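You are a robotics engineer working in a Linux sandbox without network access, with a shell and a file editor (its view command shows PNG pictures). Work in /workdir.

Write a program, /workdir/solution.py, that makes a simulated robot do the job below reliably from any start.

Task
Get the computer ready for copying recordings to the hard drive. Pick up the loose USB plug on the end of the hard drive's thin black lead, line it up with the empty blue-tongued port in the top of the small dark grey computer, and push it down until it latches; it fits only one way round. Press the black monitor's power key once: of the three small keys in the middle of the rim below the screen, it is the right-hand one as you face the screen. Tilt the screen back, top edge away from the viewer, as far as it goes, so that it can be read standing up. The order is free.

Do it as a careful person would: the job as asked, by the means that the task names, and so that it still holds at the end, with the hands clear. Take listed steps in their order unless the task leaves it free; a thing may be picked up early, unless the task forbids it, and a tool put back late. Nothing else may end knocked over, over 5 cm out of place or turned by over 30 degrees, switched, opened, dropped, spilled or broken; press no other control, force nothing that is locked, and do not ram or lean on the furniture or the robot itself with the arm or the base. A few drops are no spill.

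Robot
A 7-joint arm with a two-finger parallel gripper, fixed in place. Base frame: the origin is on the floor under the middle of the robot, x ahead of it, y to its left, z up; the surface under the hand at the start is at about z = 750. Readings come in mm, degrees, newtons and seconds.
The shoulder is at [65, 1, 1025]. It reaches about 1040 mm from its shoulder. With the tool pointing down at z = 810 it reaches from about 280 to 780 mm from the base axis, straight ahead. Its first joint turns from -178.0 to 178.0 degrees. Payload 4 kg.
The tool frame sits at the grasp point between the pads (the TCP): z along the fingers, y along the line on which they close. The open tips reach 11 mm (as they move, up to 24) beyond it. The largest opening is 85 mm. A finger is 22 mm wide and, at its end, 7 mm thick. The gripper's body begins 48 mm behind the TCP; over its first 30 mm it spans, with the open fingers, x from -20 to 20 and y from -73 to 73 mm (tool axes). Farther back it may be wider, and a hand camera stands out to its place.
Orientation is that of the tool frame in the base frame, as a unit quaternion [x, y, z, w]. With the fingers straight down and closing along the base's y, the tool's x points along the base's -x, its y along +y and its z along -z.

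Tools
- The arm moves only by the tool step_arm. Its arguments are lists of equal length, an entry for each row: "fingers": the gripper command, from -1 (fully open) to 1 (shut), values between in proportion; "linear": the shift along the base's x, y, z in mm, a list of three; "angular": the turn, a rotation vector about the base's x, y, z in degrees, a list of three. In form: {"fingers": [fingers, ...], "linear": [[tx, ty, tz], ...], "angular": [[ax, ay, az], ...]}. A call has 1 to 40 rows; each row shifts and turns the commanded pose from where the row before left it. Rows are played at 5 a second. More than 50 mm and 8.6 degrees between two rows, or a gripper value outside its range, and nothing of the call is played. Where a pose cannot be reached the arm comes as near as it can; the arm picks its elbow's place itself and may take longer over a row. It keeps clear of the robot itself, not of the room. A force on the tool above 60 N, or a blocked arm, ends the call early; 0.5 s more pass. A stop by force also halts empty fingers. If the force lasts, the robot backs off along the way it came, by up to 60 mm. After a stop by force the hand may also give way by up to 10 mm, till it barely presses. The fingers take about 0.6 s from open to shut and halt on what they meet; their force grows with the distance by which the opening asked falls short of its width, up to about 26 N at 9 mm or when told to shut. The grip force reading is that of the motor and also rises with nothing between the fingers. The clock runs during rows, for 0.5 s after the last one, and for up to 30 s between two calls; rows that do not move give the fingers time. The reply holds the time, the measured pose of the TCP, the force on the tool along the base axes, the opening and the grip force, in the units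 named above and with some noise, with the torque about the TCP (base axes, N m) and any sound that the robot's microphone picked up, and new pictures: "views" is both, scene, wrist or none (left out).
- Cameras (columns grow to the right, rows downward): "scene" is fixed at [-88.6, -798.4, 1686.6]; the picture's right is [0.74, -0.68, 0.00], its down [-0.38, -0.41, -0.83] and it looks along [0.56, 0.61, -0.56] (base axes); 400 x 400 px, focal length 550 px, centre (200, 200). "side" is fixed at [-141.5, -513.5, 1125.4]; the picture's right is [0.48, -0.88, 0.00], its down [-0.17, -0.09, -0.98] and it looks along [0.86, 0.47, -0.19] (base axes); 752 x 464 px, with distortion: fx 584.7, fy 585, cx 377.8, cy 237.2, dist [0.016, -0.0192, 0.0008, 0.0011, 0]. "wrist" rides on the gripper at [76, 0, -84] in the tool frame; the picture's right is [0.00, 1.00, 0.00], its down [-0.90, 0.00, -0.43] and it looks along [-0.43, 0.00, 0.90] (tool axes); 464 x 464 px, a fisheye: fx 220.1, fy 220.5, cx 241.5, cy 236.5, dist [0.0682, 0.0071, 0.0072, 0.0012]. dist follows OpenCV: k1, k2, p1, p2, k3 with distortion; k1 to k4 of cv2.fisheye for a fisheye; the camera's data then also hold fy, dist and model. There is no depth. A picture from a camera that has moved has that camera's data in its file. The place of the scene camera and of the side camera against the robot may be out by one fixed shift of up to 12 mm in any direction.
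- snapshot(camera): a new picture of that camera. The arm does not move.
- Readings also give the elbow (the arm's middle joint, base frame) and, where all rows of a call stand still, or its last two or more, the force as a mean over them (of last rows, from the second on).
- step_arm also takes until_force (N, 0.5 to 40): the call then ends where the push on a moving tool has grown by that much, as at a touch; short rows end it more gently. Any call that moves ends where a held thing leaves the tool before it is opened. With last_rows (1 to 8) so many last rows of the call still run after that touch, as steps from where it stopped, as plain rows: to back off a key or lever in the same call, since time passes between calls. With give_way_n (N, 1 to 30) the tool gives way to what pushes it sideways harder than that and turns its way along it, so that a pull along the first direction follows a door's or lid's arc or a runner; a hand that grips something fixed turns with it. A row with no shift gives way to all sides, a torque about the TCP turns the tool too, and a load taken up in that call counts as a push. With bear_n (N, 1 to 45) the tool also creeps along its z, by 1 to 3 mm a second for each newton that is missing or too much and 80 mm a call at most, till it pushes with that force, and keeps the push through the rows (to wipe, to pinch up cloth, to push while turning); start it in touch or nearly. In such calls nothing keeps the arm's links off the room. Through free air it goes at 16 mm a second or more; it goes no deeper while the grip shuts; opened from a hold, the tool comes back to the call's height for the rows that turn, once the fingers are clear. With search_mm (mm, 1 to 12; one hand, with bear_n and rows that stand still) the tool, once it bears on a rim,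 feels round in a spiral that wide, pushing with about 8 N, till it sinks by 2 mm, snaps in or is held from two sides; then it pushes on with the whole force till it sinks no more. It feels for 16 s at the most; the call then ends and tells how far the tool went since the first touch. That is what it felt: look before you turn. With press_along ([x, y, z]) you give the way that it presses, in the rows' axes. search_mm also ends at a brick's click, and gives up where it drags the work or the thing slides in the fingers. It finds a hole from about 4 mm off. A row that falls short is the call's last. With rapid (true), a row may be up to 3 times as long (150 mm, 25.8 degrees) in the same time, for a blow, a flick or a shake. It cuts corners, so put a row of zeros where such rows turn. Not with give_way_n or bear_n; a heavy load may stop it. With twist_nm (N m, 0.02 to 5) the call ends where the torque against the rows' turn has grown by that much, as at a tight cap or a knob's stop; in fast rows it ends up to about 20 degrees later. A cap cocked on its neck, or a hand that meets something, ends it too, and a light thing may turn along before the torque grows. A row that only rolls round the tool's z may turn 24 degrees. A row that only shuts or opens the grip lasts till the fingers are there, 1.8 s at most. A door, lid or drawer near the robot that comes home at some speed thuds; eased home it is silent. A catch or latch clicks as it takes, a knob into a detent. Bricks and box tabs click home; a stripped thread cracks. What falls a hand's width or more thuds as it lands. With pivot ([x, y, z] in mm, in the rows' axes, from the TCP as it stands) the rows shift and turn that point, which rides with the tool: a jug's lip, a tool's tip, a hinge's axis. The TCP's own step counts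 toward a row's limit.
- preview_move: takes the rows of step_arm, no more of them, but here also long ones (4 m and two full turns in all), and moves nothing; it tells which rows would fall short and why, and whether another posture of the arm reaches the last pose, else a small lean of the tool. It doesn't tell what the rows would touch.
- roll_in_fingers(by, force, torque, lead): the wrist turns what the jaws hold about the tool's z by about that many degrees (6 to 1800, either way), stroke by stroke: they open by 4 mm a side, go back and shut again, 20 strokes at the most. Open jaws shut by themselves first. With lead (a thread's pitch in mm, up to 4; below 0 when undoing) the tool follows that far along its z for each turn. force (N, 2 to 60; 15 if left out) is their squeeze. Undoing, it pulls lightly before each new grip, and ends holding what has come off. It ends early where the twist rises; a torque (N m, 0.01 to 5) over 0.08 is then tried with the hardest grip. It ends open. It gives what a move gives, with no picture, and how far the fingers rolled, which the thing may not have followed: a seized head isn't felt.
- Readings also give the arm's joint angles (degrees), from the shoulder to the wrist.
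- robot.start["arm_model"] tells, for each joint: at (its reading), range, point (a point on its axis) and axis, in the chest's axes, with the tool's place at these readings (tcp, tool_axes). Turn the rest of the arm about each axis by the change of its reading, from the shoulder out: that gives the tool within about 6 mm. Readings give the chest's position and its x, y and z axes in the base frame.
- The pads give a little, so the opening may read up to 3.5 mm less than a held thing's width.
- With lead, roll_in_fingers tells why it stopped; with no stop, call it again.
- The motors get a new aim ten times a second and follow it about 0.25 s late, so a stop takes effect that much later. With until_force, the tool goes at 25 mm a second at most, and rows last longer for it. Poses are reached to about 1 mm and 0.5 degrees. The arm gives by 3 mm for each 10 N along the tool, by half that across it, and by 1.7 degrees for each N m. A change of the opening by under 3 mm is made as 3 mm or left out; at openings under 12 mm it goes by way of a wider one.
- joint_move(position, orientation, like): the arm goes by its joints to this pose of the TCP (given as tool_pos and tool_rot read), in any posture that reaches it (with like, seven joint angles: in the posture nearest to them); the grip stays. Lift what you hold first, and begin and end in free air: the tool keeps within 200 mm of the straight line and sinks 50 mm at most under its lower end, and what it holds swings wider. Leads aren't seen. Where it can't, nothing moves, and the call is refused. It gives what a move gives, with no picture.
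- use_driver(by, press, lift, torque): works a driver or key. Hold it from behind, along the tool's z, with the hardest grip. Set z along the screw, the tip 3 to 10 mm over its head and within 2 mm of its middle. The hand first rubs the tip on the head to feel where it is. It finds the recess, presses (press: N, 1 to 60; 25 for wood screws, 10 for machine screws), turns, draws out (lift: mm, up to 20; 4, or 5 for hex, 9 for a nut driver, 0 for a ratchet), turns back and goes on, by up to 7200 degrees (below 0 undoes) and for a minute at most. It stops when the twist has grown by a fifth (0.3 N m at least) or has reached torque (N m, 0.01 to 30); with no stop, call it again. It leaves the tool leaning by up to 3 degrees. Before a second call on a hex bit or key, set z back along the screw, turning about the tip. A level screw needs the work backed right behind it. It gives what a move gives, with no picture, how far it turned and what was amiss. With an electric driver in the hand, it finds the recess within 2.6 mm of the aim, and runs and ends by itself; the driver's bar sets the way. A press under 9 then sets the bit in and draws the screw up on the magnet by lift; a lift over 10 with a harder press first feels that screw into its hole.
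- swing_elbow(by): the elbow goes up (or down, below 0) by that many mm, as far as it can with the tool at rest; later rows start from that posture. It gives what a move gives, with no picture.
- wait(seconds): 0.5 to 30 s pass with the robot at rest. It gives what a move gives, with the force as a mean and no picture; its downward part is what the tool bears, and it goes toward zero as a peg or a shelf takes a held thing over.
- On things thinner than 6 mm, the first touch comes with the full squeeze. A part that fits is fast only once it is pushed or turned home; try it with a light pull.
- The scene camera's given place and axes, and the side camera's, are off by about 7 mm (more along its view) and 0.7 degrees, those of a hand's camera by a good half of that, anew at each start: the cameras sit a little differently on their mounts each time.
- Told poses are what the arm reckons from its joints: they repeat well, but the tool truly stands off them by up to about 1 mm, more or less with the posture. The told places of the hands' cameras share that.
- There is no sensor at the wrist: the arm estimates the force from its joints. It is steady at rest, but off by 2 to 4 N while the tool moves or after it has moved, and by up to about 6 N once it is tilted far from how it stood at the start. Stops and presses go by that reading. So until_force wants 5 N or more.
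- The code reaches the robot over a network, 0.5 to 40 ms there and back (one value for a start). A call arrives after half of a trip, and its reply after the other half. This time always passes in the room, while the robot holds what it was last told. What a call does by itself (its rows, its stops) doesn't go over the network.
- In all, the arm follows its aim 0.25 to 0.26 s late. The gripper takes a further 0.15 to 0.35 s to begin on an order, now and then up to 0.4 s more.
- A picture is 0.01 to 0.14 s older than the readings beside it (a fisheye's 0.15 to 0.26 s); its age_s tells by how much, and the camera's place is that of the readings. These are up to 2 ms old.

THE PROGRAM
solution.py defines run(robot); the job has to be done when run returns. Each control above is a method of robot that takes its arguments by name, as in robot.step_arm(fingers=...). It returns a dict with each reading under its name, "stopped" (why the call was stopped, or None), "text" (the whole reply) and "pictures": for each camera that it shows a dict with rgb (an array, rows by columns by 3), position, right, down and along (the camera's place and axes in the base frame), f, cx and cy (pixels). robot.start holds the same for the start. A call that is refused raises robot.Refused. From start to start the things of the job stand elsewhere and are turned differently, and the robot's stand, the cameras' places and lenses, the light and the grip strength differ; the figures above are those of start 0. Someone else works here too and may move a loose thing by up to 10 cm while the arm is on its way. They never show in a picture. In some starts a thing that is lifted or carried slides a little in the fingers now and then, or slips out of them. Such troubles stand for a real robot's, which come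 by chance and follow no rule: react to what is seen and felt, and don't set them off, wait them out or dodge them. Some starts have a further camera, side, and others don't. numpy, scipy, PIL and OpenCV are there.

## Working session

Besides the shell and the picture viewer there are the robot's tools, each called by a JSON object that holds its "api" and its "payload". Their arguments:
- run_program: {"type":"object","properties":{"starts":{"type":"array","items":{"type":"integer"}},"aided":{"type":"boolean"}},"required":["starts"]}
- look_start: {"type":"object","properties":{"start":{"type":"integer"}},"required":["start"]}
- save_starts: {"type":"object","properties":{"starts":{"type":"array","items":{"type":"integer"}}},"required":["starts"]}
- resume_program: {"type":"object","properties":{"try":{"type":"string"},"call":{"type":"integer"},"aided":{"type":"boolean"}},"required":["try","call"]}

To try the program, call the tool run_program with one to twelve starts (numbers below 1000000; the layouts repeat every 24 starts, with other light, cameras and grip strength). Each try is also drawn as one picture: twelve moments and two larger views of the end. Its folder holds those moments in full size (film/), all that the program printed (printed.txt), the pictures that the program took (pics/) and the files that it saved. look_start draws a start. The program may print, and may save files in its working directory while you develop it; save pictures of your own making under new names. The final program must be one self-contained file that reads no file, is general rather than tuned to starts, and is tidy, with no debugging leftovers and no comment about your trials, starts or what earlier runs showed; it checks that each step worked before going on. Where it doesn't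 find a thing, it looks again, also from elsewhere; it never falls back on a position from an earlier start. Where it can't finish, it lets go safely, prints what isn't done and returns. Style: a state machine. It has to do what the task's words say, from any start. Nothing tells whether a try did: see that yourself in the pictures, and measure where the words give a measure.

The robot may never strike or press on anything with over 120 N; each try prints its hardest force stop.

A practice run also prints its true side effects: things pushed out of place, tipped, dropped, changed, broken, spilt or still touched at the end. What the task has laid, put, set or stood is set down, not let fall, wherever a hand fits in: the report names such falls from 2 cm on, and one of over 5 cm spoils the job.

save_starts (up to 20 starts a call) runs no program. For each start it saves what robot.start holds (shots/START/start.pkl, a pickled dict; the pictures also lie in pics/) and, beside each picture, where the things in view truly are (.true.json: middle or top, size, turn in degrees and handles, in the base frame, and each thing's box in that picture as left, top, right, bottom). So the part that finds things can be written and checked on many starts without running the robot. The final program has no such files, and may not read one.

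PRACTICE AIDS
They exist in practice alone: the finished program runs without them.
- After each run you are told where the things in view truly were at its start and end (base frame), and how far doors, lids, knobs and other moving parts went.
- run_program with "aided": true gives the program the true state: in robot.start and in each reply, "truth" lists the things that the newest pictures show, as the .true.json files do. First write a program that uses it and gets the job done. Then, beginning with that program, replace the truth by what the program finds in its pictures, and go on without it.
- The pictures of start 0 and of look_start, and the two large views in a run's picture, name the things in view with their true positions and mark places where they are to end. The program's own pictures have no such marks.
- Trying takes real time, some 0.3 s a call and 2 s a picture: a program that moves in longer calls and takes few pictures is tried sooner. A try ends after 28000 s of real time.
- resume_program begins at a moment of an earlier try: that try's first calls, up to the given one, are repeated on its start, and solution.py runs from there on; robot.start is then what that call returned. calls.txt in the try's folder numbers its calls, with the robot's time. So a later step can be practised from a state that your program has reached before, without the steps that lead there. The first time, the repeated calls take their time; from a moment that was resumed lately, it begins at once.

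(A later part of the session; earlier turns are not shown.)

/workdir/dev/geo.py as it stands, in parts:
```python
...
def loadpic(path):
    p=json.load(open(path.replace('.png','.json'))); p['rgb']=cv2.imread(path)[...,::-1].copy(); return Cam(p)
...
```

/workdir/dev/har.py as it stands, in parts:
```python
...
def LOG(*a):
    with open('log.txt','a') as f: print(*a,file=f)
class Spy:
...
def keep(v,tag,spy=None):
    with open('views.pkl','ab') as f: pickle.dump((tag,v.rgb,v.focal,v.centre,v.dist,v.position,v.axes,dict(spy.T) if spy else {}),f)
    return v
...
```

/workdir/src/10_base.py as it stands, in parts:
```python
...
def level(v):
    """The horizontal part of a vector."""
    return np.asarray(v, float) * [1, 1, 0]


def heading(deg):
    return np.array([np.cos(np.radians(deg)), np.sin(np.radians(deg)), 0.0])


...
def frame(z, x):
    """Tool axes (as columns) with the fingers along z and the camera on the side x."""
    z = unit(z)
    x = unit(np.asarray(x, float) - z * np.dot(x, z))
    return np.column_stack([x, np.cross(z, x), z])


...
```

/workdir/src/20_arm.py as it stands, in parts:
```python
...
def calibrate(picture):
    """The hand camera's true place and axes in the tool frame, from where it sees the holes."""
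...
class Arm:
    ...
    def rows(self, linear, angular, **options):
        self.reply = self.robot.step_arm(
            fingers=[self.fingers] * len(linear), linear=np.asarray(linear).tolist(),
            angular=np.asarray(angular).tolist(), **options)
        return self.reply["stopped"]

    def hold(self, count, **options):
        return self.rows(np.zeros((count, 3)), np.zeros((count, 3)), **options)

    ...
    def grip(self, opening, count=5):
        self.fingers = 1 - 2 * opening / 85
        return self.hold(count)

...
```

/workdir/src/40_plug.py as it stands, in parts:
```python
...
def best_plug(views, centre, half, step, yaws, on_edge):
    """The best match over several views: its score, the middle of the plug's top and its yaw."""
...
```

```bash
cd /workdir && cat src/25_plan.py src/40_plug.py && cat dev/har.py dev/core.py dev/vm.py && cat dev/exp013.py && cat solution.py
```

```text
# ---------------------------------------------------------------- postures and clearance

# Balls (tool frame, radius) that cover the wrist, the gripper and the camera.
HAND_BALLS = np.array([[0, 0, -250, 50], [0, 0, -190, 48], [0, 0, -135, 46], [0, 0, -90, 42],
                       [60, 28, -160, 30], [60, -28, -160, 30], [80, 0, -90, 24], [-46, 0, -128, 26],
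                       [0, 42, -58, 24], [0, -42, -58, 24], [0, 20, -10, 16], [0, -20, -10, 16]], float)


class Box:
    """An upright obstacle."""

    def __init__(self, centre, yaw, size):
        self.centre, self.half = np.asarray(centre, float), np.asarray(size) / 2
        self.axes = turn(UP, yaw)

    def distance(self, points):
        beyond = np.abs((points - self.centre) @ self.axes) - self.half
        return np.linalg.norm(np.maximum(beyond, 0), axis=-1)


class Planner:
    """Finds postures of the arm, and ways between them, that keep clear of the known obstacles."""

    def __init__(self, start):
        model, chest = start["arm_model"], np.array(start["chest position"])
        self.zero, self.limits = np.array(model["at"]), np.array(model["range"])
        self.pivots = np.array(model["point"]) + chest
        self.hinges = np.array([unit(a) for a in model["axis"]])
        self.tcp, self.tool = np.array(model["tcp"]) + chest, np.array(model["tool_axes"]).T
        self.obstacles = {}

    def forward(self, joints):
        """The TCP, the tool's axes, and a point on and the direction of each joint's axis."""
        turns = Rotation.from_rotvec(self.hinges * np.radians(joints - self.zero)[:, None]).as_matrix()
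        spin, shift, pivots, hinges = np.eye(3), np.zeros(3), [], []
        for pivot, hinge, local in zip(self.pivots, self.hinges, turns):
            pivots.append(spin @ pivot + shift)
            hinges.append(spin @ hinge)
            shift, spin = shift + spin @ (pivot - local @ pivot), spin @ local
        return spin @ self.tcp + shift, spin @ self.tool, np.array(pivots), np.array(hinges)

    def solve(self, position, axes, seed):
        """The posture near `seed`, with the same third joint, that reaches a pose; or None."""
        joints, free = np.array(seed, float), [0, 1, 3, 4, 5, 6]
        for _ in range(40):
            tcp, tool, pivots, hinges = self.forward(joints)
            error = np.r_[(position - tcp) / 300, cv2.Rodrigues(axes @ tool.T)[0].ravel()]
            if np.linalg.norm(error) < 2e-3:
                joints = (joints + 180) % 360 - 180
                return joints if self.slack(joints) > 0 else None
            jacobian = np.vstack([np.cross(hinges, tcp - pivots).T / 300, hinges.T])[:, free]
            change = jacobian.T @ np.linalg.solve(jacobian @ jacobian.T + 1e-3 * np.eye(6), error)
            joints[free] += np.degrees(change) * min(1, 0.5 / np.abs(change).max())
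        return None

    def slack(self, joints):
        """Degrees left to the nearest joint limit, the straight elbow counting as one."""
        return min((joints - self.limits[:, 0]).min(), (self.limits[:, 1] - joints).min(), joints[3] - 12)

    def clearance(self, joints):
        tcp, tool, pivots, _ = self.forward(joints)
        links = np.vstack([np.linspace(pivots[1], pivots[3], 7)[3:], np.linspace(pivots[3], pivots[5], 6)])
        centres = np.vstack([links, tcp + HAND_BALLS[:, :3] @ tool.T])
        radii = np.r_[np.full(len(links), 55.0), HAND_BALLS[:, 3]]
        gaps = [(box.distance(centres) - radii).min() for box in self.obstacles.values()]
        return min(gaps + [(centres[:, 2] - radii - DESK)[radii > 20].min()])

    def postures(self, position, axes, near):
        """Postures for a pose, the roomiest and nearest to `near` first."""
        found = []
        swing = -azimuth(position - 310 * axes[:, 2] - self.pivots[1])
        for third, bend in itertools.product((0, -20, 20, -45, 45), (60, -40)):
            joints = self.solve(position, axes, [swing - third / 2, 35, third, 100, 0, bend, 0])
            if joints is not None and self.clearance(joints) > 0:
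                cost = (abs(third) + 0.2 * np.abs(joints - near).sum() + 2 * max(20 - abs(joints[5]), 0)
                        + 4 * max(25 - self.slack(joints), 0) + 2 * max(40 - self.clearance(joints), 0))
                found.append((cost, joints))
        return [joints for _, joints in sorted(found, key=lambda f: f[0])]

    def is_free(self, a, b):
        count = int(np.abs(b - a).max() / 4) + 2
        least = min(self.clearance(a), self.clearance(b), 25) - 5
        return all(self.clearance(joints) >= least for joints in np.linspace(a, b, count))

    def stray(self, a, b):
        """How far the tool leaves the straight way (mm, and a mm for each degree of needless turn)."""
        poses = [self.forward(joints)[:2] for joints in np.linspace(a, b, 9)]
        places = np.array([pose[0] for pose in poses])
        turns = Rotation.from_matrix([pose[1] for pose in poses])
        needless = (turns[1:] * turns[:-1].inv()).magnitude().sum() - (turns[-1] * turns[0].inv()).magnitude()
        return np.linalg.norm(places - np.linspace(places[0], places[-1], 9), axis=1).max() + np.degrees(needless)


# ---------------------------------------------------------------- finding the plug

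PLUG_MIDDLE = 22.0          # from the tip to the middle of the body


def plug_top(on_edge):
    return DESK + (15.0 if on_edge else 8.0)


def tones(view):
    """Log brightness, and how much redder than green, of each pixel."""
    rgb = np.log(view.rgb.astype(np.float32) + 12)
    return np.dstack([rgb.mean(2), blur(rgb[..., 0] - rgb[..., 1], 0.7)])


def plug_match(view, image, centre, half, step, yaw, on_edge, parts=False):
    """For each place of a patch turned to `yaw`: how clearly a plug's outline shows there."""
    body, shell = (4.0, 2.4) if on_edge else (7.5, 6.0)
    margin = int(40 / step)
    grid = plane_grid(centre, half + margin * step, step, heading(yaw), heading(yaw + 90))
    grain = view.pixel_size(centre)
    patch = blur(view.sample(image, grid), max(0.5 * grain / step, 0.6))
    across, along = (g * max(grain, 1.0) / step for g in np.gradient(patch, axis=(0, 1)))
    size = len(grid) - 2 * margin

    def mean(values, length, width, s, w):
        box = cv2.blur(values, (int(length / step) // 2 * 2 + 1, int(width / step) // 2 * 2 + 1))
        shift = np.float32([[1, 0, -margin - (s + PLUG_MIDDLE) / step], [0, 1, -margin - w / step]])
        return cv2.warpAffine(box, shift, (size, size))

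    def grey_edge(inward):
        return np.hypot(inward[..., 0], 3 * np.maximum(inward[..., 1], 0))

    def bright_edge(inward):
        return np.maximum(inward[..., 0], -0.3 * inward[..., 0])

    edges = [bright_edge(-mean(along, 0, 2 * shell - 1, 0, 0)),
             bright_edge(mean(along, 0, 2 * shell - 1, -12, 0)),
             grey_edge(mean(along, 0, 2 * body - 1, -33, 0))]
    for side in (-1, 1):
        edges += [grey_edge(-side * mean(across, 18, 0, -22.5, side * body)),
                  bright_edge(-side * mean(across, 9, 0, -6, side * shell)),
                  grey_edge(-side * mean(across, 9, 0, -39, side * 2.5))]
    rough = np.hypot(across[..., 0], along[..., 0])
    around = [mean(rough, 8, 20, 9, 0)] + [mean(rough, 36, 5, -18, s * (body + 11)) for s in (-1, 1)]
    if parts: return np.array(edges+around)
    return np.mean(np.log(np.array(edges) + 0.01), 0) - np.log(np.mean(around, 0) + 0.02)


def best_plug(views, centre, half, step, yaws, on_edge):
    """The best match over several views: its score, the middle of the plug's top and its yaw."""
    centre = level(centre) + plug_top(on_edge) * UP
    images = [tones(v) for v in views]
    score = np.array([np.mean([plug_match(v, i, centre, half, step, yaw, on_edge)
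                               for v, i in zip(views, images)], 0) for yaw in yaws])
    k, row, col = np.unravel_index(score.argmax(), score.shape)
    grid = plane_grid(centre, half, step, heading(yaws[k]), heading(yaws[k] + 90))
    return score[k, row, col], grid[row, col], yaws[k]
"""Dev harness: logs every call, records views."""
import sys,pickle; sys.path.insert(0,'/workdir/dev')
import numpy as np
SKIP=('time','tool_pos','tool_rot','contact_force','ft_torque','opening','finger_force','joint angles','elbow','chest position','chest axes',"joints allow a turn about the tool's z of",'mean force')
def LOG(*a):
    with open('log.txt','a') as f: print(*a,file=f)
class Spy:
    def __init__(s,r): s.r=r; s.start=r.start; s.Refused=r.Refused; s.n=0; s.last=r.start; s.T={t['name']:t for t in r.start.get('truth',[])}
    def __getattr__(s,k):
        f=getattr(s.r,k)
        def g(**a):
            l=f(**a)
            if k=='preview_move': return l
            s.n+=1
            for t in l.get('truth',[]): s.T[t['name']]=t
            if 'tool_pos' in l:
                s.last=l
                ex=[x for x in l['text'].split('\n') if x.split(':')[0] not in SKIP and 'picture' not in x]
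                LOG(s.n,k[:5],l['time'],l['tool_pos'],'F',l['contact_force'],'o',l['opening'],l['finger_force'],'q',[round(x) for x in l['joint angles']],l['stopped'] or '',ex or '','PIC' if l.get('pictures') else '')
            return l
        return g
def keep(v,tag,spy=None):
    with open('views.pkl','ab') as f: pickle.dump((tag,v.rgb,v.focal,v.centre,v.dist,v.position,v.axes,dict(spy.T) if spy else {}),f)
    return v
def views(run):
    import core; out=[]
    with open(f'/workdir/runs/{run}/views.pkl','rb') as f:
        while True:
            try: t=pickle.load(f)
            except EOFError: return out
            v=core.View.__new__(core.View); v.tag,v.rgb,v.focal,v.centre,v.dist,v.position,v.axes,v.T=t; out.append(v)
"""Loads the pieces in src/ as one namespace (dev only)."""
import glob as _g
for _f in sorted(_g.glob('/workdir/src/*.py')): exec(compile(open(_f).read(),_f,'exec'))
import sys; sys.path.insert(0,'/workdir/dev')
from har import *; from mont import *
# vm.py run first last cols scale [crop x0 x1 y0 y1]
vs=views(sys.argv[1])[int(sys.argv[2]):int(sys.argv[3])]
c=[int(x) for x in sys.argv[6:10]] or [0,464,0,464]
mont([gamma(v.rgb[c[2]:c[3],c[0]:c[1],::-1],.65) for v in vs],int(sys.argv[4]),'/workdir/view/a.png',float(sys.argv[5]),[v.tag for v in vs])
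import sys; sys.path.insert(0,'/workdir/dev')
from har import *
from core import *
def run(robot):
    robot=Spy(robot); a=Arm(robot); T=robot.T
    def tr(): LOG('    TRUTH',T['hard drive plug']['centre'],T['hard drive plug']['foot_top_z'],T.get('external hard drive',{}).get('centre'),(a.axes.T@(T['hard drive plug']['centre']-a.position)).round(1))
    def look(tag): v=keep(a.look(),tag,robot); tr(); return v
    def find(vs,c):
        r=[]
        for e in(True,False):
            s,m,y=best_plug(vs,c,40,1.0,np.arange(0,360,10),e); s,m,y=best_plug(vs,m,3,.5,y+np.arange(-10,11,2),e); r.append((s,m,y,e)); LOG('    FIND',round(s,2),m.round(1),y,e)
        return max(r,key=lambda x:x[0])
    pl=np.array(T['hard drive plug']['centre']); cc=T['small computer']; c=np.array(cc['centre'])
    ex=heading(cc['yaw']); ey=heading(cc['yaw']+90); port=c+65*UP-27.2*ex-69.5*ey
    h=max([-ex,ey],key=lambda v:v@port); flat=h@ey>.5
    p=a.position; p[2]=1240; a.go(p); a.mount=calibrate(a.picture()); LOG(a.mount[0])
    t=heading(185); R=leaning(5,28)
    a.planner.obstacles={'m':Box([646,-328,932],30.7,[40,446,366]),'c':Box(c,cc['yaw'],[170,220,130])}
    a.travel(np.array([380,0,1240.]),leaning(0,0))
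    a.travel(np.array([380,-60,950.]),leaning(5,20)); a.grip(35,1)
    G=level(pl)+4*t+751.2*UP-R@[-11,0,24.5]
    a.travel(G-50*R[:,2],R); find([look('first')],pl)
    a.go(G,R,10); a.grip(0); look('held')
    a.go(G+50*UP,R,8)
    S=np.array([420,140,0.]); y2=150 if flat else 130; t2=heading(y2); R2=leaning(y2+180,28)
    a.go(S+830*UP,R2,15); look('carried')
    if flat:
        R2=turn(t2,45)@R2
        a.go(S+800*UP,R2); a.move(S+760*UP,R2,3,until_force=6); look('rolled'); robot.snapshot(camera='side')
        a.fingers=1-2*20/85; a.move(a.position+5*UP,None,1.5); a.hold(3); look('opened'); robot.snapshot(camera='side')
    else:
        a.go(S+(G[2]+.5)*UP,R2,5); a.grip(30)
    a.go(a.position-50*R2[:,2],None,10); s,m,y,e=find([look('released')],S); robot.snapshot(camera='side')
    R=frame(-UP,-t2); a.travel(level(m)+835*UP-R[:,0]*76,R)
    s,m,y,e=find([look('above')],m)
    if flat and e: return
    b=np.radians(80 if flat else 68); t=heading(y); z=np.cos(b)*t-np.sin(b)*UP; R=frame(z,-UP)
    tip=level(m)+PLUG_MIDDLE*t; G=tip-(14+22*np.sin(b))*t+751.2*UP-R@[11,0,24.5]
    a.grip(35,1); a.travel(G-50*z,R); find([look('hover')],m)
    a.go(G,R,8); a.grip(0); look('regrasp')
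    TIP=a.axes.T@(tip+(754 if flat else 757.5)*UP-a.position); LOG('TIP',TIP)
    a.go(a.position+80*UP,None,15); look('lifted')
    az=azimuth(port-[60,0,0]); bb=np.degrees(b)
    Ri=leaning(azimuth(h),bb)
    a.travel(np.array([60,0,900])+430*heading(az),leaning(az,0),60)
    a.go(np.array([60,0,950])+580*heading(az),leaning(az,bb),20); look('pitched')
    a.go(port+20*UP-Ri@TIP,Ri,10); look('over'); robot.snapshot(camera='side')
    a.move(port-12*UP-Ri@TIP,Ri,1,until_force=8); look('touch')
    a.hold(10,bear_n=20,search_mm=4,press_along=[0,0,-1]); look('searched'); robot.snapshot(camera='side'); LOG('tip',a.position+a.axes@TIP-port)
import sys; sys.path.insert(0,'/workdir/dev')
from har import *
from core import *
def run(robot):
    robot=Spy(robot); a=Arm(robot); T=robot.T
    import geo,glob
    a.mount=calibrate(geo.loadpic(sorted(glob.glob('/workdir/runs/013_start3/pics/*wrist.png'))[1]).p)
    def tr(): LOG('    TRUTH',T['hard drive plug']['centre'],T['hard drive plug']['foot_top_z'])
    def look(tag): v=keep(a.look(),tag,robot); tr(); return v
    def find(vs,c):
        r=[]
        for e in(True,False):
            s,m,y=best_plug(vs,c,40,1.0,np.arange(0,360,10),e); s,m,y=best_plug(vs,m,3,.5,y+np.arange(-10,11,2),e); r.append((s,m,y,e)); LOG('    FIND',round(s,2),m.round(1),y,e)
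        return max(r,key=lambda x:x[0])
    m=np.array([411.4,122.4,0]); y=116
    for sgn in (1,-1):
        t=heading(y); A=sgn*heading(y+90); R=frame(-UP,-t); a.grip(0)
        def P(ang,lift=0): return m+A*(4-1+17*np.cos(np.radians(ang)))+(750+17*np.sin(np.radians(ang))-.8+24.5+lift)*UP
        a.travel(P(118,30),R); a.go(P(118,4),R,8); a.go(P(118),R,2); look('top')
        pts=np.array([P(x) for x in np.linspace(118,28,13)]); a.rows(np.diff(pts,axis=0),np.zeros((12,3))); look('rolled'); robot.snapshot(camera='side')
        a.go(a.position+2*UP,None,1); look('eased')
        a.go(a.position+12*UP,None,1); look('lifted')
        a.go(m+835*UP+76*t,R); s,m,y,e=find([look('above')],m); m=level(m); robot.snapshot(camera='side')
        if not e: return
```

View /workdir/start0/pics/000_side.png

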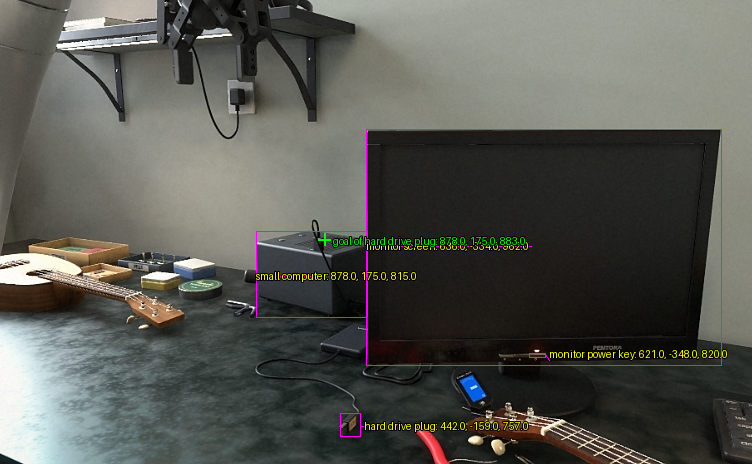

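```bash
cd /workdir && ls runs runs/015* runs/014* && cat runs/015*/log.txt | cut -c1-250 | head -50; cat shots/3/pics/*scene*.true.json | head -c 3000; ls shots/3/pics
```

```text
runs:
003_start0
004_start0
004_start17
004_start23
005_start0
005_start13
005_start3
006_start0
007_start0
008_start0
008_start17
009_start0
010_start0
011_start0
011_start3
012_start0
012_start3
013_start0
013_start3
014_start0
015_start3

runs/014_start0:
calls.txt
film
film.png
log.txt
pics
printed.txt
solution.py

runs/015_start3:
calls.txt
film
film.png
log.txt
pics
printed.txt
solution.py
views.pkl
1 step_ 59.3 [347.6, 160.7, 834.9] F [0.6, -0.9, -0.9] o 0.0 27.8 q [-4, 31, -46, 124, -144, -39, 83]   
2 joint 61.4 [415.8, 124.9, 818.2] F [-1.7, -0.6, 0.4] o 0.0 27.9 q [-13, 39, -46, 116, -139, -43, 57]   
3 step_ 62.8 [415.8, 123.9, 792.6] F [0.1, -0.1, 1.0] o 0.0 28.2 q [-10, 41, -42, 118, -134, -38, 53]   
4 step_ 63.7 [415.8, 125.0, 789.1] F [-0.9, -0.9, 2.3] o 0.0 28.0 q [-10, 42, -42, 118, -134, -38, 53]   
5 step_ 64.8 [415.7, 124.9, 789.2] F [-1.0, -1.0, 2.2] o 0.0 28.1 q [-10, 42, -42, 118, -134, -38, 53]   PIC
    TRUTH [412.0, 122.0, 757.0] [750.0, 765.0]
6 step_ 67.7 [395.2, 114.4, 782.3] F [1.4, 0.4, 1.3] o 0.0 28.4 q [-10, 40, -41, 122, -132, -35, 50]   
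7 step_ 68.8 [395.2, 114.5, 782.3] F [1.3, 0.4, 1.2] o 0.0 27.7 q [-10, 40, -41, 122, -132, -35, 50]   PIC
    TRUTH [412.0, 122.0, 757.0] [750.0, 765.0]
9 step_ 70.0 [395.1, 114.5, 784.4] F [0.7, -0.2, 0.6] o 0.0 28.4 q [-10, 40, -41, 122, -133, -35, 50]   
10 step_ 71.1 [395.0, 114.5, 784.2] F [0.6, -0.4, 0.7] o 0.0 28.3 q [-10, 40, -41, 122, -133, -35, 50]   PIC
    TRUTH [412.0, 122.0, 757.0] [750.0, 765.0]
11 step_ 74.3 [395.2, 114.7, 796.0] F [-0.5, -1.2, -1.1] o 0.0 28.7 q [-12, 39, -43, 122, -134, -37, 52]   
12 step_ 75.4 [395.1, 114.8, 796.0] F [-0.6, -1.3, -1.4] o 0.0 28.2 q [-12, 39, -43, 122, -134, -37, 52]   PIC
    TRUTH [412.0, 122.0, 757.0] [750.0, 765.0]
13 step_ 76.5 [378.3, 190.5, 835.5] F [-0.9, -1.3, 1.8] o 0.0 27.5 q [-2, 36, -48, 117, -141, -44, 46]   
14 step_ 77.6 [378.3, 190.4, 835.3] F [-0.7, -1.4, 1.7] o 0.0 28.2 q [-2, 36, -48, 117, -141, -44, 46]   PIC
    TRUTH [412.0, 122.0, 757.0] [750.0, 765.0]
    FIND 2.29 [411.8 122.6 765. ] 116 True
    FIND 1.25 [409.9 122.1 758. ] 120 False
16 step_ 79.7 [378.3, 190.4, 835.3] F [-0.8, -1.4, 1.8] o 0.0 28.3 q [-2, 36, -48, 117, -141, -44, 46]   
17 joint 80.9 [407.6, 120.1, 817.9] F [-0.2, 1.0, 1.2] o 0.0 27.8 q [-13, 38, -46, 118, -138, -42, 56]   
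18 step_ 82.2 [406.3, 120.6, 793.3] F [1.7, -0.9, 1.6] o 0.0 28.0 q [-11, 40, -43, 120, -134, -38, 52]   
19 step_ 83.3 [408.0, 121.0, 789.2] F [-0.1, -0.8, 0.9] o 0.0 28.4 q [-10, 41, -42, 120, -134, -38, 52]   
20 step_ 84.4 [408.5, 120.5, 789.2] F [-0.4, -1.4, 1.4] o 0.0 27.8 q [-10, 41, -42, 120, -134, -38, 52]   PIC
    TRUTH [412.0, 122.0, 757.0] [750.0, 765.0]
21 step_ 87.4 [428.8, 130.5, 781.7] F [-0.4, -0.9, 0.7] o 0.0 27.9 q [-9, 44, -42, 116, -133, -39, 52]   
22 step_ 88.5 [428.9, 130.7, 782.1] F [-0.5, -0.8, 0.8] o 0.0 28.6 q [-9, 44, -42, 116, -133, -39, 52]   PIC
    TRUTH [412.0, 122.0, 757.0] [750.0, 765.0]
24 step_ 89.7 [428.7, 130.6, 784.1] F [0.5, -1.4, -0.2] o 0.0 28.0 q [-9, 43, -42, 115, -134, -40, 52]   
25 step_ 90.8 [428.6, 130.7, 784.0] F [0.5, -1.4, -0.1] o 0.0 27.9 q [-9, 43, -42, 115, -134, -40, 52]   PIC
    TRUTH [412.0, 122.0, 757.0] [750.0, 765.0]
26 step_ 93.9 [428.5, 130.6, 795.9] F [1.1, -0.5, -1.1] o 0.0 28.1 q [-10, 42, -44, 115, -135, -41, 54]   
27 step_ 95.0 [428.5, 130.6, 795.7] F [1.2, -0.6, -1.1] o 0.0 27.8 q [-10, 42, -44, 115, -135, -41, 54]   PIC
    TRUTH [412.0, 122.0, 757.0] [750.0, 765.0]
28 step_ 96.3 [378.0, 191.1, 835.7] F [1.1, -0.8, -0.6] o 0.0 28.4 q [-3, 36, -48, 117, -140, -44, 46]   
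29 step_ 97.4 [378.2, 190.9, 835.3] F [0.9, -0.8, -0.6] o 0.0 28.2 q [-3, 36, -48, 117, -140, -44, 46]   PIC
    TRUTH [412.0, 122.0, 757.0] [750.0, 765.0]
    FIND 2.33 [411.8 122.7 765. ] 116 True
    FIND 1.35 [409.9 122.1 758. ] 118 False
{"time_s": 0.0, "things": [{"name": "hard drive plug", "centre": [442.0, -159.0, 757.0], "size": [15.0, 8.0, 46.0], "yaw": 33.0, "tilt": 90, "foot_top_z": [750.0, 765.0], "box": [178, 339, 191, 358]}, {"name": "small computer", "centre": [881.0, 111.0, 815.0], "size": [170.0, 220.0, 130.0], "yaw": -98.0, "tilt": 0, "foot_top_z": [750.0, 880.0], "box": [157, 127, 251, 218]}, {"name": "monitor power key", "centre": [621.0, -348.0, 820.0], "moves": "slides", "axis": [0.86, 0.51, 0.0], "now": -0.0, "shut_open": [0.0, 1.0]}, {"name": "monitor screen", "centre": [636.0, -334.0, 962.0], "moves": "turns", "axis": [0.51, -0.86, 0.0], "pivot": [660.0, -320.0, 920.0], "now": 0.0, "shut_open": [-15.0, 4.0], "box": [199, 216, 400, 335]}, {"name": "hard drive lead", "centre": [540.0, -27.0, 753.0], "corners": [[632.0, -25.0, 758.0], [546.0, 65.0, 752.0], [464.0, -157.0, 757.0], [464.0, -157.0, 757.0]], "top_z": 758.0, "box": [137, 262, 192, 339]}]}000_scene.json
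000_scene.png
000_scene.true.json
000_side.json
000_side.png
000_side.true.json
000_wrist.json
000_wrist.png
000_wrist.true.json
```

```bash
cd /workdir && cat > solution.py <<'EOF'
import sys; sys.path.insert(0,'/workdir/dev')
from har import *
from core import *
def run(robot):
    robot=Spy(robot); a=Arm(robot); T=robot.T
    import geo,glob
    a.mount=calibrate(geo.loadpic(sorted(glob.glob('/workdir/runs/013_start3/pics/*wrist.png'))[1]).p)
    def tr(): LOG('    TRUTH',T['hard drive plug']['centre'],T['hard drive plug']['foot_top_z'])
    def look(tag): v=keep(a.look(),tag,robot); tr(); return v
    def find(vs,c):
        r=[]
        for e in(True,False):
            s,m,y=best_plug(vs,c,40,1.0,np.arange(0,360,10),e); s,m,y=best_plug(vs,m,3,.5,y+np.arange(-10,11,2),e); r.append((s,m,y,e)); LOG('    FIND',round(s,2),m.round(1),y,e)
        return max(r,key=lambda x:x[0])
    m=np.array([411.8,122.6,0]); y=116
    t=heading(y); A=heading(y+90); R=frame(-UP,-t); a.grip(0)
    def P(ang,lift=0): return m+A*(4+2+17*np.cos(np.radians(ang)))+(750+17*np.sin(np.radians(ang))+24.5+lift)*UP
    a.go(P(118,30),R); a.go(P(118,3),R,8); a.hold(3)
    for k in range(8):
        a.rows([[0,0,-1]],[[0,0,0]]); a.hold(3)
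        if a.reply['contact_force'][2]>5: break
    look('top')
    pts=np.array([P(x) for x in np.linspace(118,28,16)]); d=np.diff(pts,axis=0)
    for k in range(0,15,3):
        a.rows(d[k:k+3],np.zeros((3,3))); look('roll%d'%k)
    robot.snapshot(camera='side')
    a.go(a.position+4*UP,None,1); look('eased')
    a.go(a.position+12*UP,None,1); look('lifted')
    a.go(m+835*UP+76*t,R); s,m,y,e=find([look('above')],m); m=level(m); robot.snapshot(camera='side')
    robot.wait(seconds=10); look('later')
EOF
```

```text
(no output)
```

{"api": "resume_program", "payload": {"try": "013_start3", "call": 30, "aided": true}}

```text
start 3: the program ran to its end; ended at 106 s after 35 calls; force stops 0; side effects: none; picture: runs/016_start3/film.png
truly, at the start (base frame, mm): hard drive plug middle [442.0, -159.0, 757.0], turned 33.0 degrees; small computer middle [881.0, 111.0, 815.0], turned -98.0 degrees; monitor power key middle [621.0, -348.0, 820.0], slid to -0.0 (shut 0.0, open 1.0); monitor screen middle [636.0, -334.0, 962.0], turned to 0.0 degrees (shut -15.0, open 4.0); hard drive lead middle [540.0, -27.0, 753.0]
truly, at the end (base frame, mm): hard drive plug middle [412.0, 122.0, 757.0], turned -167.0 degrees; small computer middle [881.0, 111.0, 815.0], turned -98.0 degrees; monitor power key middle [621.0, -348.0, 820.0], slid to -0.0 (shut 0.0, open 1.0); monitor screen middle [636.0, -334.0, 962.0], turned to 0.0 degrees (shut -15.0, open 4.0); spruce ukulele e string tuning peg middle [548.0, 339.0, 765.0], turned to 0.0 degrees (shut 0.0, open 360.0); hard drive lead middle [570.0, 57.0, 753.0]; spruce ukulele a string tuning peg middle [548.0, 373.0, 774.0], turned to 0.0 degrees (shut 0.0, open 360.0); spruce ukulele c string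 tuning peg middle [632.0, 339.0, 766.0], turned to -0.0 degrees (shut 0.0, open 360.0); spruce ukulele g string tuning peg middle [632.0, 373.0, 774.0], turned to -0.0 degrees (shut 0.0, open 360.0); capo lever middle [739.0, 265.0, 755.0], turned to 0.0 degrees (shut 0.0, open -24.0); external hard drive middle [690.0, -25.0, 758.0], turned -90.0 degrees; ukulele capo middle [732.0, 292.0, 755.0], turned -90.0 degrees
truly, parts that move: monitor power key slides from 0 (shut) to 1 (open) mm: -0 at the start, -0 to -0 on the way, -0 at the end; monitor screen turns from -15 (shut) to 4 (open) degrees: 0 at the start, 0 to 0 on the way, 0 at the end; spruce ukulele e string tuning peg turns from 0 (shut) to 360 (open) degrees: 0 at the start, 0 to 0 on the way, 0 at the end; spruce ukulele a string tuning peg turns from 0 (shut) to 360 (open) degrees: 0 at the start, 0 to 0 on the way, 0 at the end; capo lever turns from 0 (shut) to -24 (open) degrees: 0 at the start, 0 to 0 on the way, 0 at the end; pliers handle turns from 0 (shut) to 62 (open) degrees: -0 at the start, -0 to -0 on the way, -0 at the end; tuner display turns from -150 (shut) to 150 (open) degrees: -0 at the start, -0 to -0 on the way, -0 at the end; mahogany ukulele c string tuning peg turns from 0 (shut) to 360 (open) degrees: -0 at the start, -0 to -0 on the way, -0 at the end
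```

```bash
cd /workdir && cut -c1-110 runs/016_start3/log.txt; python3 dev/vm.py 016_start3 0 12 4 2 160 320 120 300; ls runs/016_start3/pics
```

```text
1 step_ 59.3 [347.6, 160.7, 834.9] F [0.6, -0.9, -0.9] o 0.0 28.1 q [-4, 31, -46, 124, -144, -39, 83]   
2 step_ 61.0 [414.5, 123.4, 819.5] F [-1.3, -0.7, -0.2] o 0.0 27.9 q [-6, 34, -35, 117, -149, -38, 67]   
3 step_ 62.4 [413.0, 123.7, 792.2] F [-0.3, -1.3, 1.6] o 0.0 27.9 q [-3, 37, -31, 118, -146, -34, 63]   
4 step_ 63.5 [413.1, 123.6, 792.7] F [-0.3, -1.3, 1.6] o 0.0 28.5 q [-3, 37, -31, 118, -146, -34, 63]   
5 step_ 64.2 [412.9, 123.5, 791.6] F [-0.5, -1.2, 0.8] o 0.0 27.8 q [-2, 37, -31, 118, -145, -34, 63]   
6 step_ 65.3 [413.0, 123.5, 791.8] F [-0.6, -1.1, 0.8] o 0.0 28.2 q [-2, 37, -31, 118, -145, -34, 63]   
7 step_ 66.0 [412.9, 123.6, 790.7] F [-0.2, 0.2, 1.5] o 0.0 28.5 q [-2, 37, -31, 118, -145, -33, 63]   
8 step_ 67.2 [413.0, 123.6, 790.9] F [-0.1, 0.3, 1.4] o 0.0 28.2 q [-2, 37, -31, 118, -145, -33, 63]   
9 step_ 67.9 [413.2, 123.7, 789.8] F [0.5, -0.2, 1.6] o 0.0 27.9 q [-2, 37, -31, 119, -145, -33, 63]   
10 step_ 69.0 [413.3, 123.7, 790.0] F [0.3, -0.3, 1.6] o 0.0 28.1 q [-2, 37, -31, 119, -145, -33, 63]   
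11 step_ 69.7 [413.1, 123.7, 789.2] F [1.0, -1.0, 3.4] o 0.0 28.3 q [-2, 38, -30, 119, -145, -33, 63]   
12 step_ 70.8 [413.2, 123.7, 789.2] F [0.7, -1.2, 2.9] o 0.0 28.0 q [-2, 38, -30, 119, -145, -33, 63]   
13 step_ 71.6 [413.2, 123.7, 789.1] F [0.4, -1.5, 5.6] o 0.0 27.9 q [-2, 38, -30, 119, -145, -33, 63]   
14 step_ 72.7 [413.2, 123.7, 789.1] F [0.5, -1.3, 5.5] o 0.0 27.6 q [-2, 38, -30, 119, -145, -33, 63]   
15 step_ 73.8 [413.2, 123.7, 789.1] F [0.4, -1.4, 5.7] o 0.0 28.1 q [-2, 38, -30, 119, -145, -33, 63]   PIC
    TRUTH [412.0, 122.0, 757.0] [750.0, 765.0]
16 step_ 75.0 [408.2, 121.3, 789.0] F [1.3, -0.6, 0.1] o 0.0 28.1 q [-2, 37, -30, 120, -145, -32, 62]   
17 step_ 76.1 [408.4, 121.5, 788.9] F [1.3, -0.4, 0.0] o 0.0 27.8 q [-2, 37, -30, 120, -145, -33, 62]   PIC
    TRUTH [412.0, 122.0, 757.0] [750.0, 765.0]
18 step_ 77.2 [403.9, 118.3, 789.6] F [1.3, 0.2, 1.2] o 0.0 27.9 q [-3, 37, -30, 120, -145, -32, 62]   
19 step_ 78.3 [403.8, 118.3, 789.5] F [1.4, 0.3, 1.2] o 0.0 28.2 q [-3, 37, -30, 120, -145, -32, 62]   PIC
    TRUTH [412.0, 122.0, 757.0] [750.0, 765.0]
20 step_ 79.5 [399.7, 116.7, 788.0] F [2.7, -0.1, 0.0] o 0.0 28.0 q [-3, 36, -30, 121, -144, -31, 62]   
21 step_ 80.6 [399.7, 116.8, 787.9] F [2.9, -0.2, 0.2] o 0.0 27.9 q [-3, 36, -30, 121, -144, -31, 62]   PIC
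    TRUTH [412.0, 122.0, 757.0] [750.0, 765.0]
22 step_ 81.7 [395.7, 114.7, 784.6] F [1.1, 0.1, 1.5] o 0.0 27.9 q [-2, 36, -30, 122, -144, -30, 61]   
23 step_ 82.8 [395.3, 114.8, 784.4] F [1.0, 0.2, 1.5] o 0.0 28.5 q [-2, 36, -30, 122, -144, -30, 61]   PIC
    TRUTH [412.0, 122.0, 757.0] [750.0, 765.0]
24 step_ 84.0 [392.3, 113.6, 780.5] F [2.0, 0.0, 1.4] o 0.0 27.9 q [-2, 37, -29, 123, -143, -29, 60]   
25 step_ 85.1 [392.7, 113.6, 780.8] F [2.1, -0.1, 1.4] o 0.0 28.4 q [-2, 37, -29, 123, -143, -29, 60]   PIC
    TRUTH [412.0, 122.0, 757.0] [750.0, 765.0]
27 step_ 86.7 [392.5, 113.9, 785.0] F [-0.1, -0.8, -1.2] o 0.0 27.8 q [-2, 36, -30, 123, -143, -30, 61]   
28 step_ 87.8 [392.3, 113.8, 784.8] F [0.0, -0.8, -1.1] o 0.0 28.5 q [-2, 36, -30, 123, -143, -30, 61]   PIC
    TRUTH [412.0, 122.0, 757.0] [750.0, 765.0]
29 step_ 90.9 [392.6, 113.2, 796.4] F [0.2, -0.1, -0.6] o 0.0 28.4 q [-4, 35, -32, 122, -145, -32, 62]   
30 step_ 92.0 [392.4, 113.2, 796.2] F [0.2, 0.0, -0.7] o 0.0 28.2 q [-4, 35, -32, 122, -145, -32, 62]   PIC
    TRUTH [412.0, 122.0, 757.0] [750.0, 765.0]
31 step_ 93.2 [378.1, 191.9, 835.6] F [0.1, -0.8, 0.0] o 0.0 27.7 q [6, 32, -35, 117, -152, -40, 57]   
32 step_ 94.3 [378.2, 191.0, 835.4] F [0.0, -0.8, 0.0] o 0.0 27.7 q [5, 32, -36, 117, -152, -40, 57]   PIC
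    TRUTH [412.0, 122.0, 757.0] [750.0, 765.0]
    FIND 2.25 [411.3 122.5 765. ] 114 True
    FIND 1.2 [409.1 122.2 758. ] 118 False
34 wait 105.3 [378.3, 191.0, 835.4] F [-0.1, -0.9, 0.1] o 0.0 28.1 q [5, 32, -36, 117, -152, -40, 57]   
35 step_ 106.4 [378.3, 191.0, 835.4] F [0.2, -0.6, 0.3] o 0.0 28.3 q [5, 32, -36, 117, -152, -40, 57]   PIC
    TRUTH [412.0, 122.0, 757.0] [750.0, 765.0]
041_wrist.json
041_wrist.png
058_wrist.json
058_wrist.png
061_wrist.json
061_wrist.png
063_wrist.json
063_wrist.png
066_wrist.json
066_wrist.png
068_wrist.json
068_wrist.png
070_wrist.json
070_wrist.png
072_side.json
072_side.png
074_wrist.json
074_wrist.png
077_wrist.json
077_wrist.png
079_wrist.json
079_wrist.png
080_side.json
080_side.png
083_wrist.json
083_wrist.png
```

View /workdir/view/a.png

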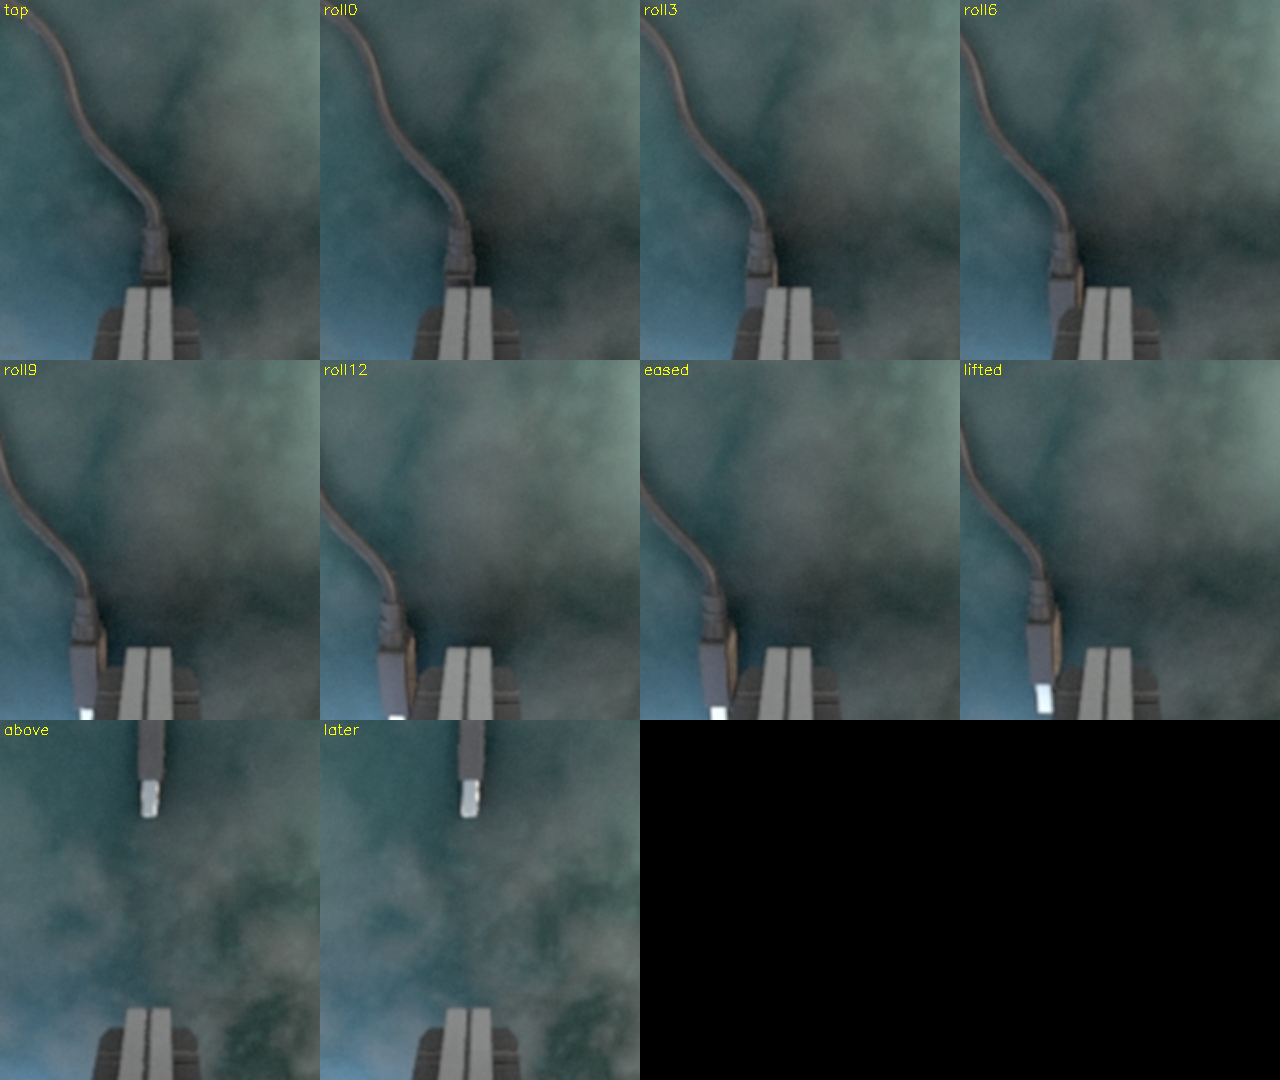

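```bash
cd /workdir && python3 - <<'EOF'
s=open('solution.py').read()
i=s.index("    def P(")
s=s[:i]+'''    a.go(m+820*UP-2*A,R); a.go(m+792*UP-2*A,R,8); a.hold(3)
    a.hold(8,bear_n=8); look('top')
    for k in range(6):
        a.rows([A*.5]*6,np.zeros((6,3)),bear_n=8); look('roll%d'%k)
    robot.snapshot(camera='side')
    a.go(a.position+4*UP,None,1); look('eased')
    a.go(a.position+12*UP,None,1); look('lifted')
    a.go(m+835*UP+76*t,R); s,m,y,e=find([look('above')],m); m=level(m); robot.snapshot(camera='side')
    robot.wait(seconds=10); look('later')
'''
open('solution.py','w').write(s)
EOF
```

```text
(no output)
```

{"api": "resume_program", "payload": {"try": "013_start3", "call": 30, "aided": true}}

```text
start 3: the program ran to its end; ended at 105 s after 28 calls; force stops 0; side effects: none; picture: runs/017_start3/film.png
truly, at the start (base frame, mm): hard drive plug middle [442.0, -159.0, 757.0], turned 33.0 degrees; small computer middle [881.0, 111.0, 815.0], turned -98.0 degrees; monitor power key middle [621.0, -348.0, 820.0], slid to -0.0 (shut 0.0, open 1.0); monitor screen middle [636.0, -334.0, 962.0], turned to 0.0 degrees (shut -15.0, open 4.0); hard drive lead middle [540.0, -27.0, 753.0]
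truly, at the end (base frame, mm): hard drive plug middle [411.0, 121.0, 757.0], turned -170.0 degrees; small computer middle [881.0, 111.0, 815.0], turned -98.0 degrees; monitor power key middle [621.0, -348.0, 820.0], slid to -0.0 (shut 0.0, open 1.0); monitor screen middle [636.0, -334.0, 962.0], turned to 0.0 degrees (shut -15.0, open 4.0); spruce ukulele e string tuning peg middle [548.0, 339.0, 765.0], turned to 0.0 degrees (shut 0.0, open 360.0); hard drive lead middle [561.0, 53.0, 753.0]; spruce ukulele a string tuning peg middle [548.0, 373.0, 774.0], turned to 0.0 degrees (shut 0.0, open 360.0); spruce ukulele c string tuning peg middle [632.0, 339.0, 766.0], turned to -0.0 degrees (shut 0.0, open 360.0); spruce ukulele g string tuning peg middle [632.0, 373.0, 774.0], turned to -0.0 degrees (shut 0.0, open 360.0); capo lever middle [739.0, 265.0, 755.0], turned to 0.0 degrees (shut 0.0, open -24.0); external hard drive middle [690.0, -25.0, 758.0], turned -90.0 degrees; ukulele capo middle [732.0, 292.0, 755.0], turned -90.0 degrees
truly, parts that move: monitor power key slides from 0 (shut) to 1 (open) mm: -0 at the start, -0 to -0 on the way, -0 at the end; monitor screen turns from -15 (shut) to 4 (open) degrees: 0 at the start, 0 to 0 on the way, 0 at the end; spruce ukulele e string tuning peg turns from 0 (shut) to 360 (open) degrees: 0 at the start, 0 to 0 on the way, 0 at the end; spruce ukulele a string tuning peg turns from 0 (shut) to 360 (open) degrees: 0 at the start, 0 to 0 on the way, 0 at the end; capo lever turns from 0 (shut) to -24 (open) degrees: 0 at the start, 0 to 0 on the way, 0 at the end; pliers handle turns from 0 (shut) to 62 (open) degrees: -0 at the start, -0 to -0 on the way, -0 at the end; tuner display turns from -150 (shut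) to 150 (open) degrees: -0 at the start, -0 to -0 on the way, -0 at the end; mahogany ukulele c string tuning peg turns from 0 (shut) to 360 (open) degrees: -0 at the start, -0 to -0 on the way, -0 at the end
```

```bash
cd /workdir && cut -c1-110 runs/017_start3/log.txt; python3 dev/vm.py 017_start3 0 12 4 1.5 160 320 80 260
```

```text
1 step_ 59.3 [347.6, 160.7, 834.9] F [1.6, -0.6, -0.3] o 0.0 28.1 q [-4, 31, -46, 124, -144, -39, 83]   
2 step_ 61.0 [414.4, 123.6, 819.4] F [-1.1, -0.4, 0.2] o 0.0 27.9 q [-6, 34, -34, 117, -149, -38, 67]   
3 step_ 62.3 [413.3, 123.4, 792.7] F [-0.3, -0.7, 2.5] o 0.0 27.9 q [-3, 37, -31, 119, -146, -33, 64]   
4 step_ 63.5 [413.2, 123.4, 792.6] F [-0.4, -0.8, 2.3] o 0.0 28.5 q [-3, 37, -31, 119, -146, -33, 64]   
5 step_ 65.6 [413.2, 123.7, 788.8] F [-0.9, -1.3, 8.0] o 0.0 24.6 q [-3, 38, -31, 119, -145, -33, 63]   
6 step_ 66.7 [413.2, 123.7, 788.8] F [-0.9, -1.3, 8.3] o 0.0 25.0 q [-3, 38, -31, 119, -145, -33, 63]   PIC
    TRUTH [412.0, 122.0, 757.0] [750.0, 765.0]
7 step_ 68.4 [412.3, 123.2, 788.9] F [0.7, 0.3, 6.6] o 0.0 25.2 q [-3, 37, -31, 119, -145, -32, 63]   
8 step_ 69.6 [412.3, 123.2, 788.9] F [0.5, 0.3, 6.5] o 0.0 24.6 q [-3, 37, -31, 119, -145, -32, 63]   PIC
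    TRUTH [412.0, 122.0, 758.0] [750.0, 765.0]
9 step_ 71.3 [411.1, 122.5, 789.5] F [2.8, 1.6, 8.7] o 0.0 28.5 q [-3, 37, -31, 120, -144, -32, 63]   
10 step_ 72.4 [411.2, 122.5, 789.5] F [2.9, 1.7, 8.8] o 0.0 28.0 q [-3, 37, -31, 120, -145, -32, 63]   PIC
    TRUTH [411.0, 122.0, 758.0] [750.0, 766.0]
11 step_ 74.2 [407.1, 120.8, 790.3] F [1.5, -0.2, 7.8] o 0.0 28.2 q [-3, 37, -31, 120, -145, -32, 62]   
12 step_ 75.3 [407.1, 120.8, 790.3] F [1.5, -0.2, 7.8] o 0.0 27.8 q [-3, 37, -31, 120, -145, -32, 62]   PIC
    TRUTH [409.0, 121.0, 758.0] [750.0, 767.0]
13 step_ 77.0 [404.4, 119.5, 790.3] F [0.3, -0.8, 8.7] o 0.0 28.2 q [-3, 36, -31, 121, -145, -32, 62]   
14 step_ 78.1 [404.3, 119.4, 790.3] F [0.2, -0.9, 8.5] o 0.0 28.0 q [-3, 36, -31, 121, -145, -32, 62]   PIC
    TRUTH [408.0, 120.0, 758.0] [750.0, 767.0]
15 step_ 79.8 [400.5, 117.6, 789.3] F [-0.1, -1.5, 8.4] o 0.0 28.2 q [-3, 36, -31, 121, -144, -31, 62]   
16 step_ 81.0 [400.5, 117.6, 789.3] F [-0.2, -1.3, 8.6] o 0.0 28.0 q [-3, 36, -31, 121, -144, -31, 62]   PIC
    TRUTH [406.0, 119.0, 758.0] [750.0, 766.0]
17 step_ 82.7 [397.4, 115.8, 787.3] F [-2.9, -2.3, 6.9] o 0.0 28.1 q [-3, 36, -30, 122, -144, -31, 62]   
18 step_ 83.8 [397.6, 115.9, 787.3] F [-2.9, -2.0, 6.7] o 0.0 27.6 q [-3, 36, -30, 122, -144, -31, 62]   PIC
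    TRUTH [407.0, 119.0, 758.0] [750.0, 766.0]
20 step_ 85.4 [398.4, 116.2, 789.2] F [0.6, 0.1, -0.3] o 0.0 28.3 q [-3, 36, -31, 122, -144, -30, 62]   
21 step_ 86.5 [398.4, 116.2, 789.2] F [0.5, 0.1, -0.1] o 0.0 27.8 q [-3, 36, -31, 122, -144, -30, 62]   PIC
    TRUTH [411.0, 121.0, 757.0] [750.0, 765.0]
22 step_ 89.7 [398.5, 116.1, 800.9] F [-0.1, -1.0, -0.7] o 0.0 27.9 q [-5, 35, -33, 122, -146, -33, 63]   
23 step_ 90.8 [398.4, 116.2, 800.8] F [0.0, -0.9, -0.9] o 0.0 28.4 q [-5, 35, -33, 122, -145, -33, 63]   PIC
    TRUTH [411.0, 121.0, 757.0] [750.0, 765.0]
24 step_ 91.9 [378.7, 191.4, 835.9] F [0.7, -0.7, -1.1] o 0.0 28.4 q [4, 32, -37, 117, -150, -40, 56]   
25 step_ 93.0 [378.6, 190.7, 835.4] F [0.1, -1.0, -0.6] o 0.0 27.9 q [4, 32, -37, 117, -150, -40, 56]   PIC
    TRUTH [411.0, 121.0, 757.0] [750.0, 765.0]
    FIND 2.26 [411.  121.4 765. ] 104 True
    FIND 1.1 [408.4 121.9 758. ] 106 False
27 wait 104.0 [378.6, 190.7, 835.5] F [0.1, -1.0, -0.6] o 0.0 27.8 q [4, 32, -37, 117, -150, -40, 56]   
28 step_ 105.1 [378.6, 190.7, 835.5] F [0.0, -1.2, -0.5] o 0.0 27.9 q [4, 32, -37, 117, -150, -40, 56]   PIC
    TRUTH [411.0, 121.0, 757.0] [750.0, 765.0]
```

View /workdir/view/a.png

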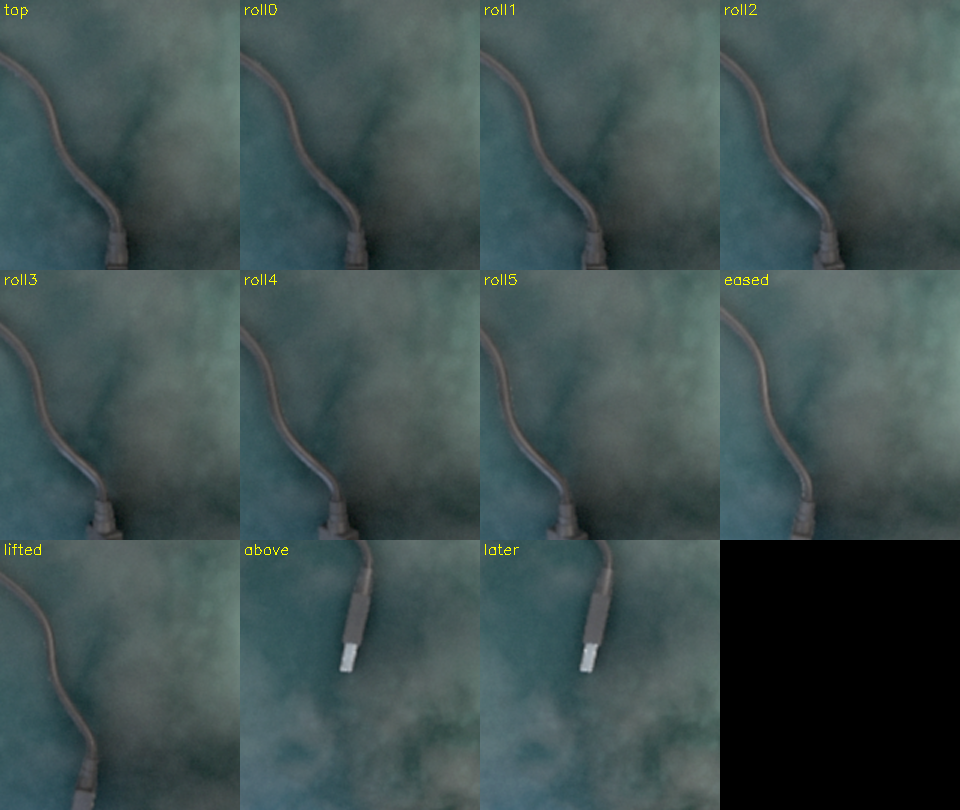

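```bash
cd /workdir && sed -i 's/-2\*A/-7*A/g; s/for k in range(6):/for k in range(7):/' solution.py
```

```text
(no output)
```

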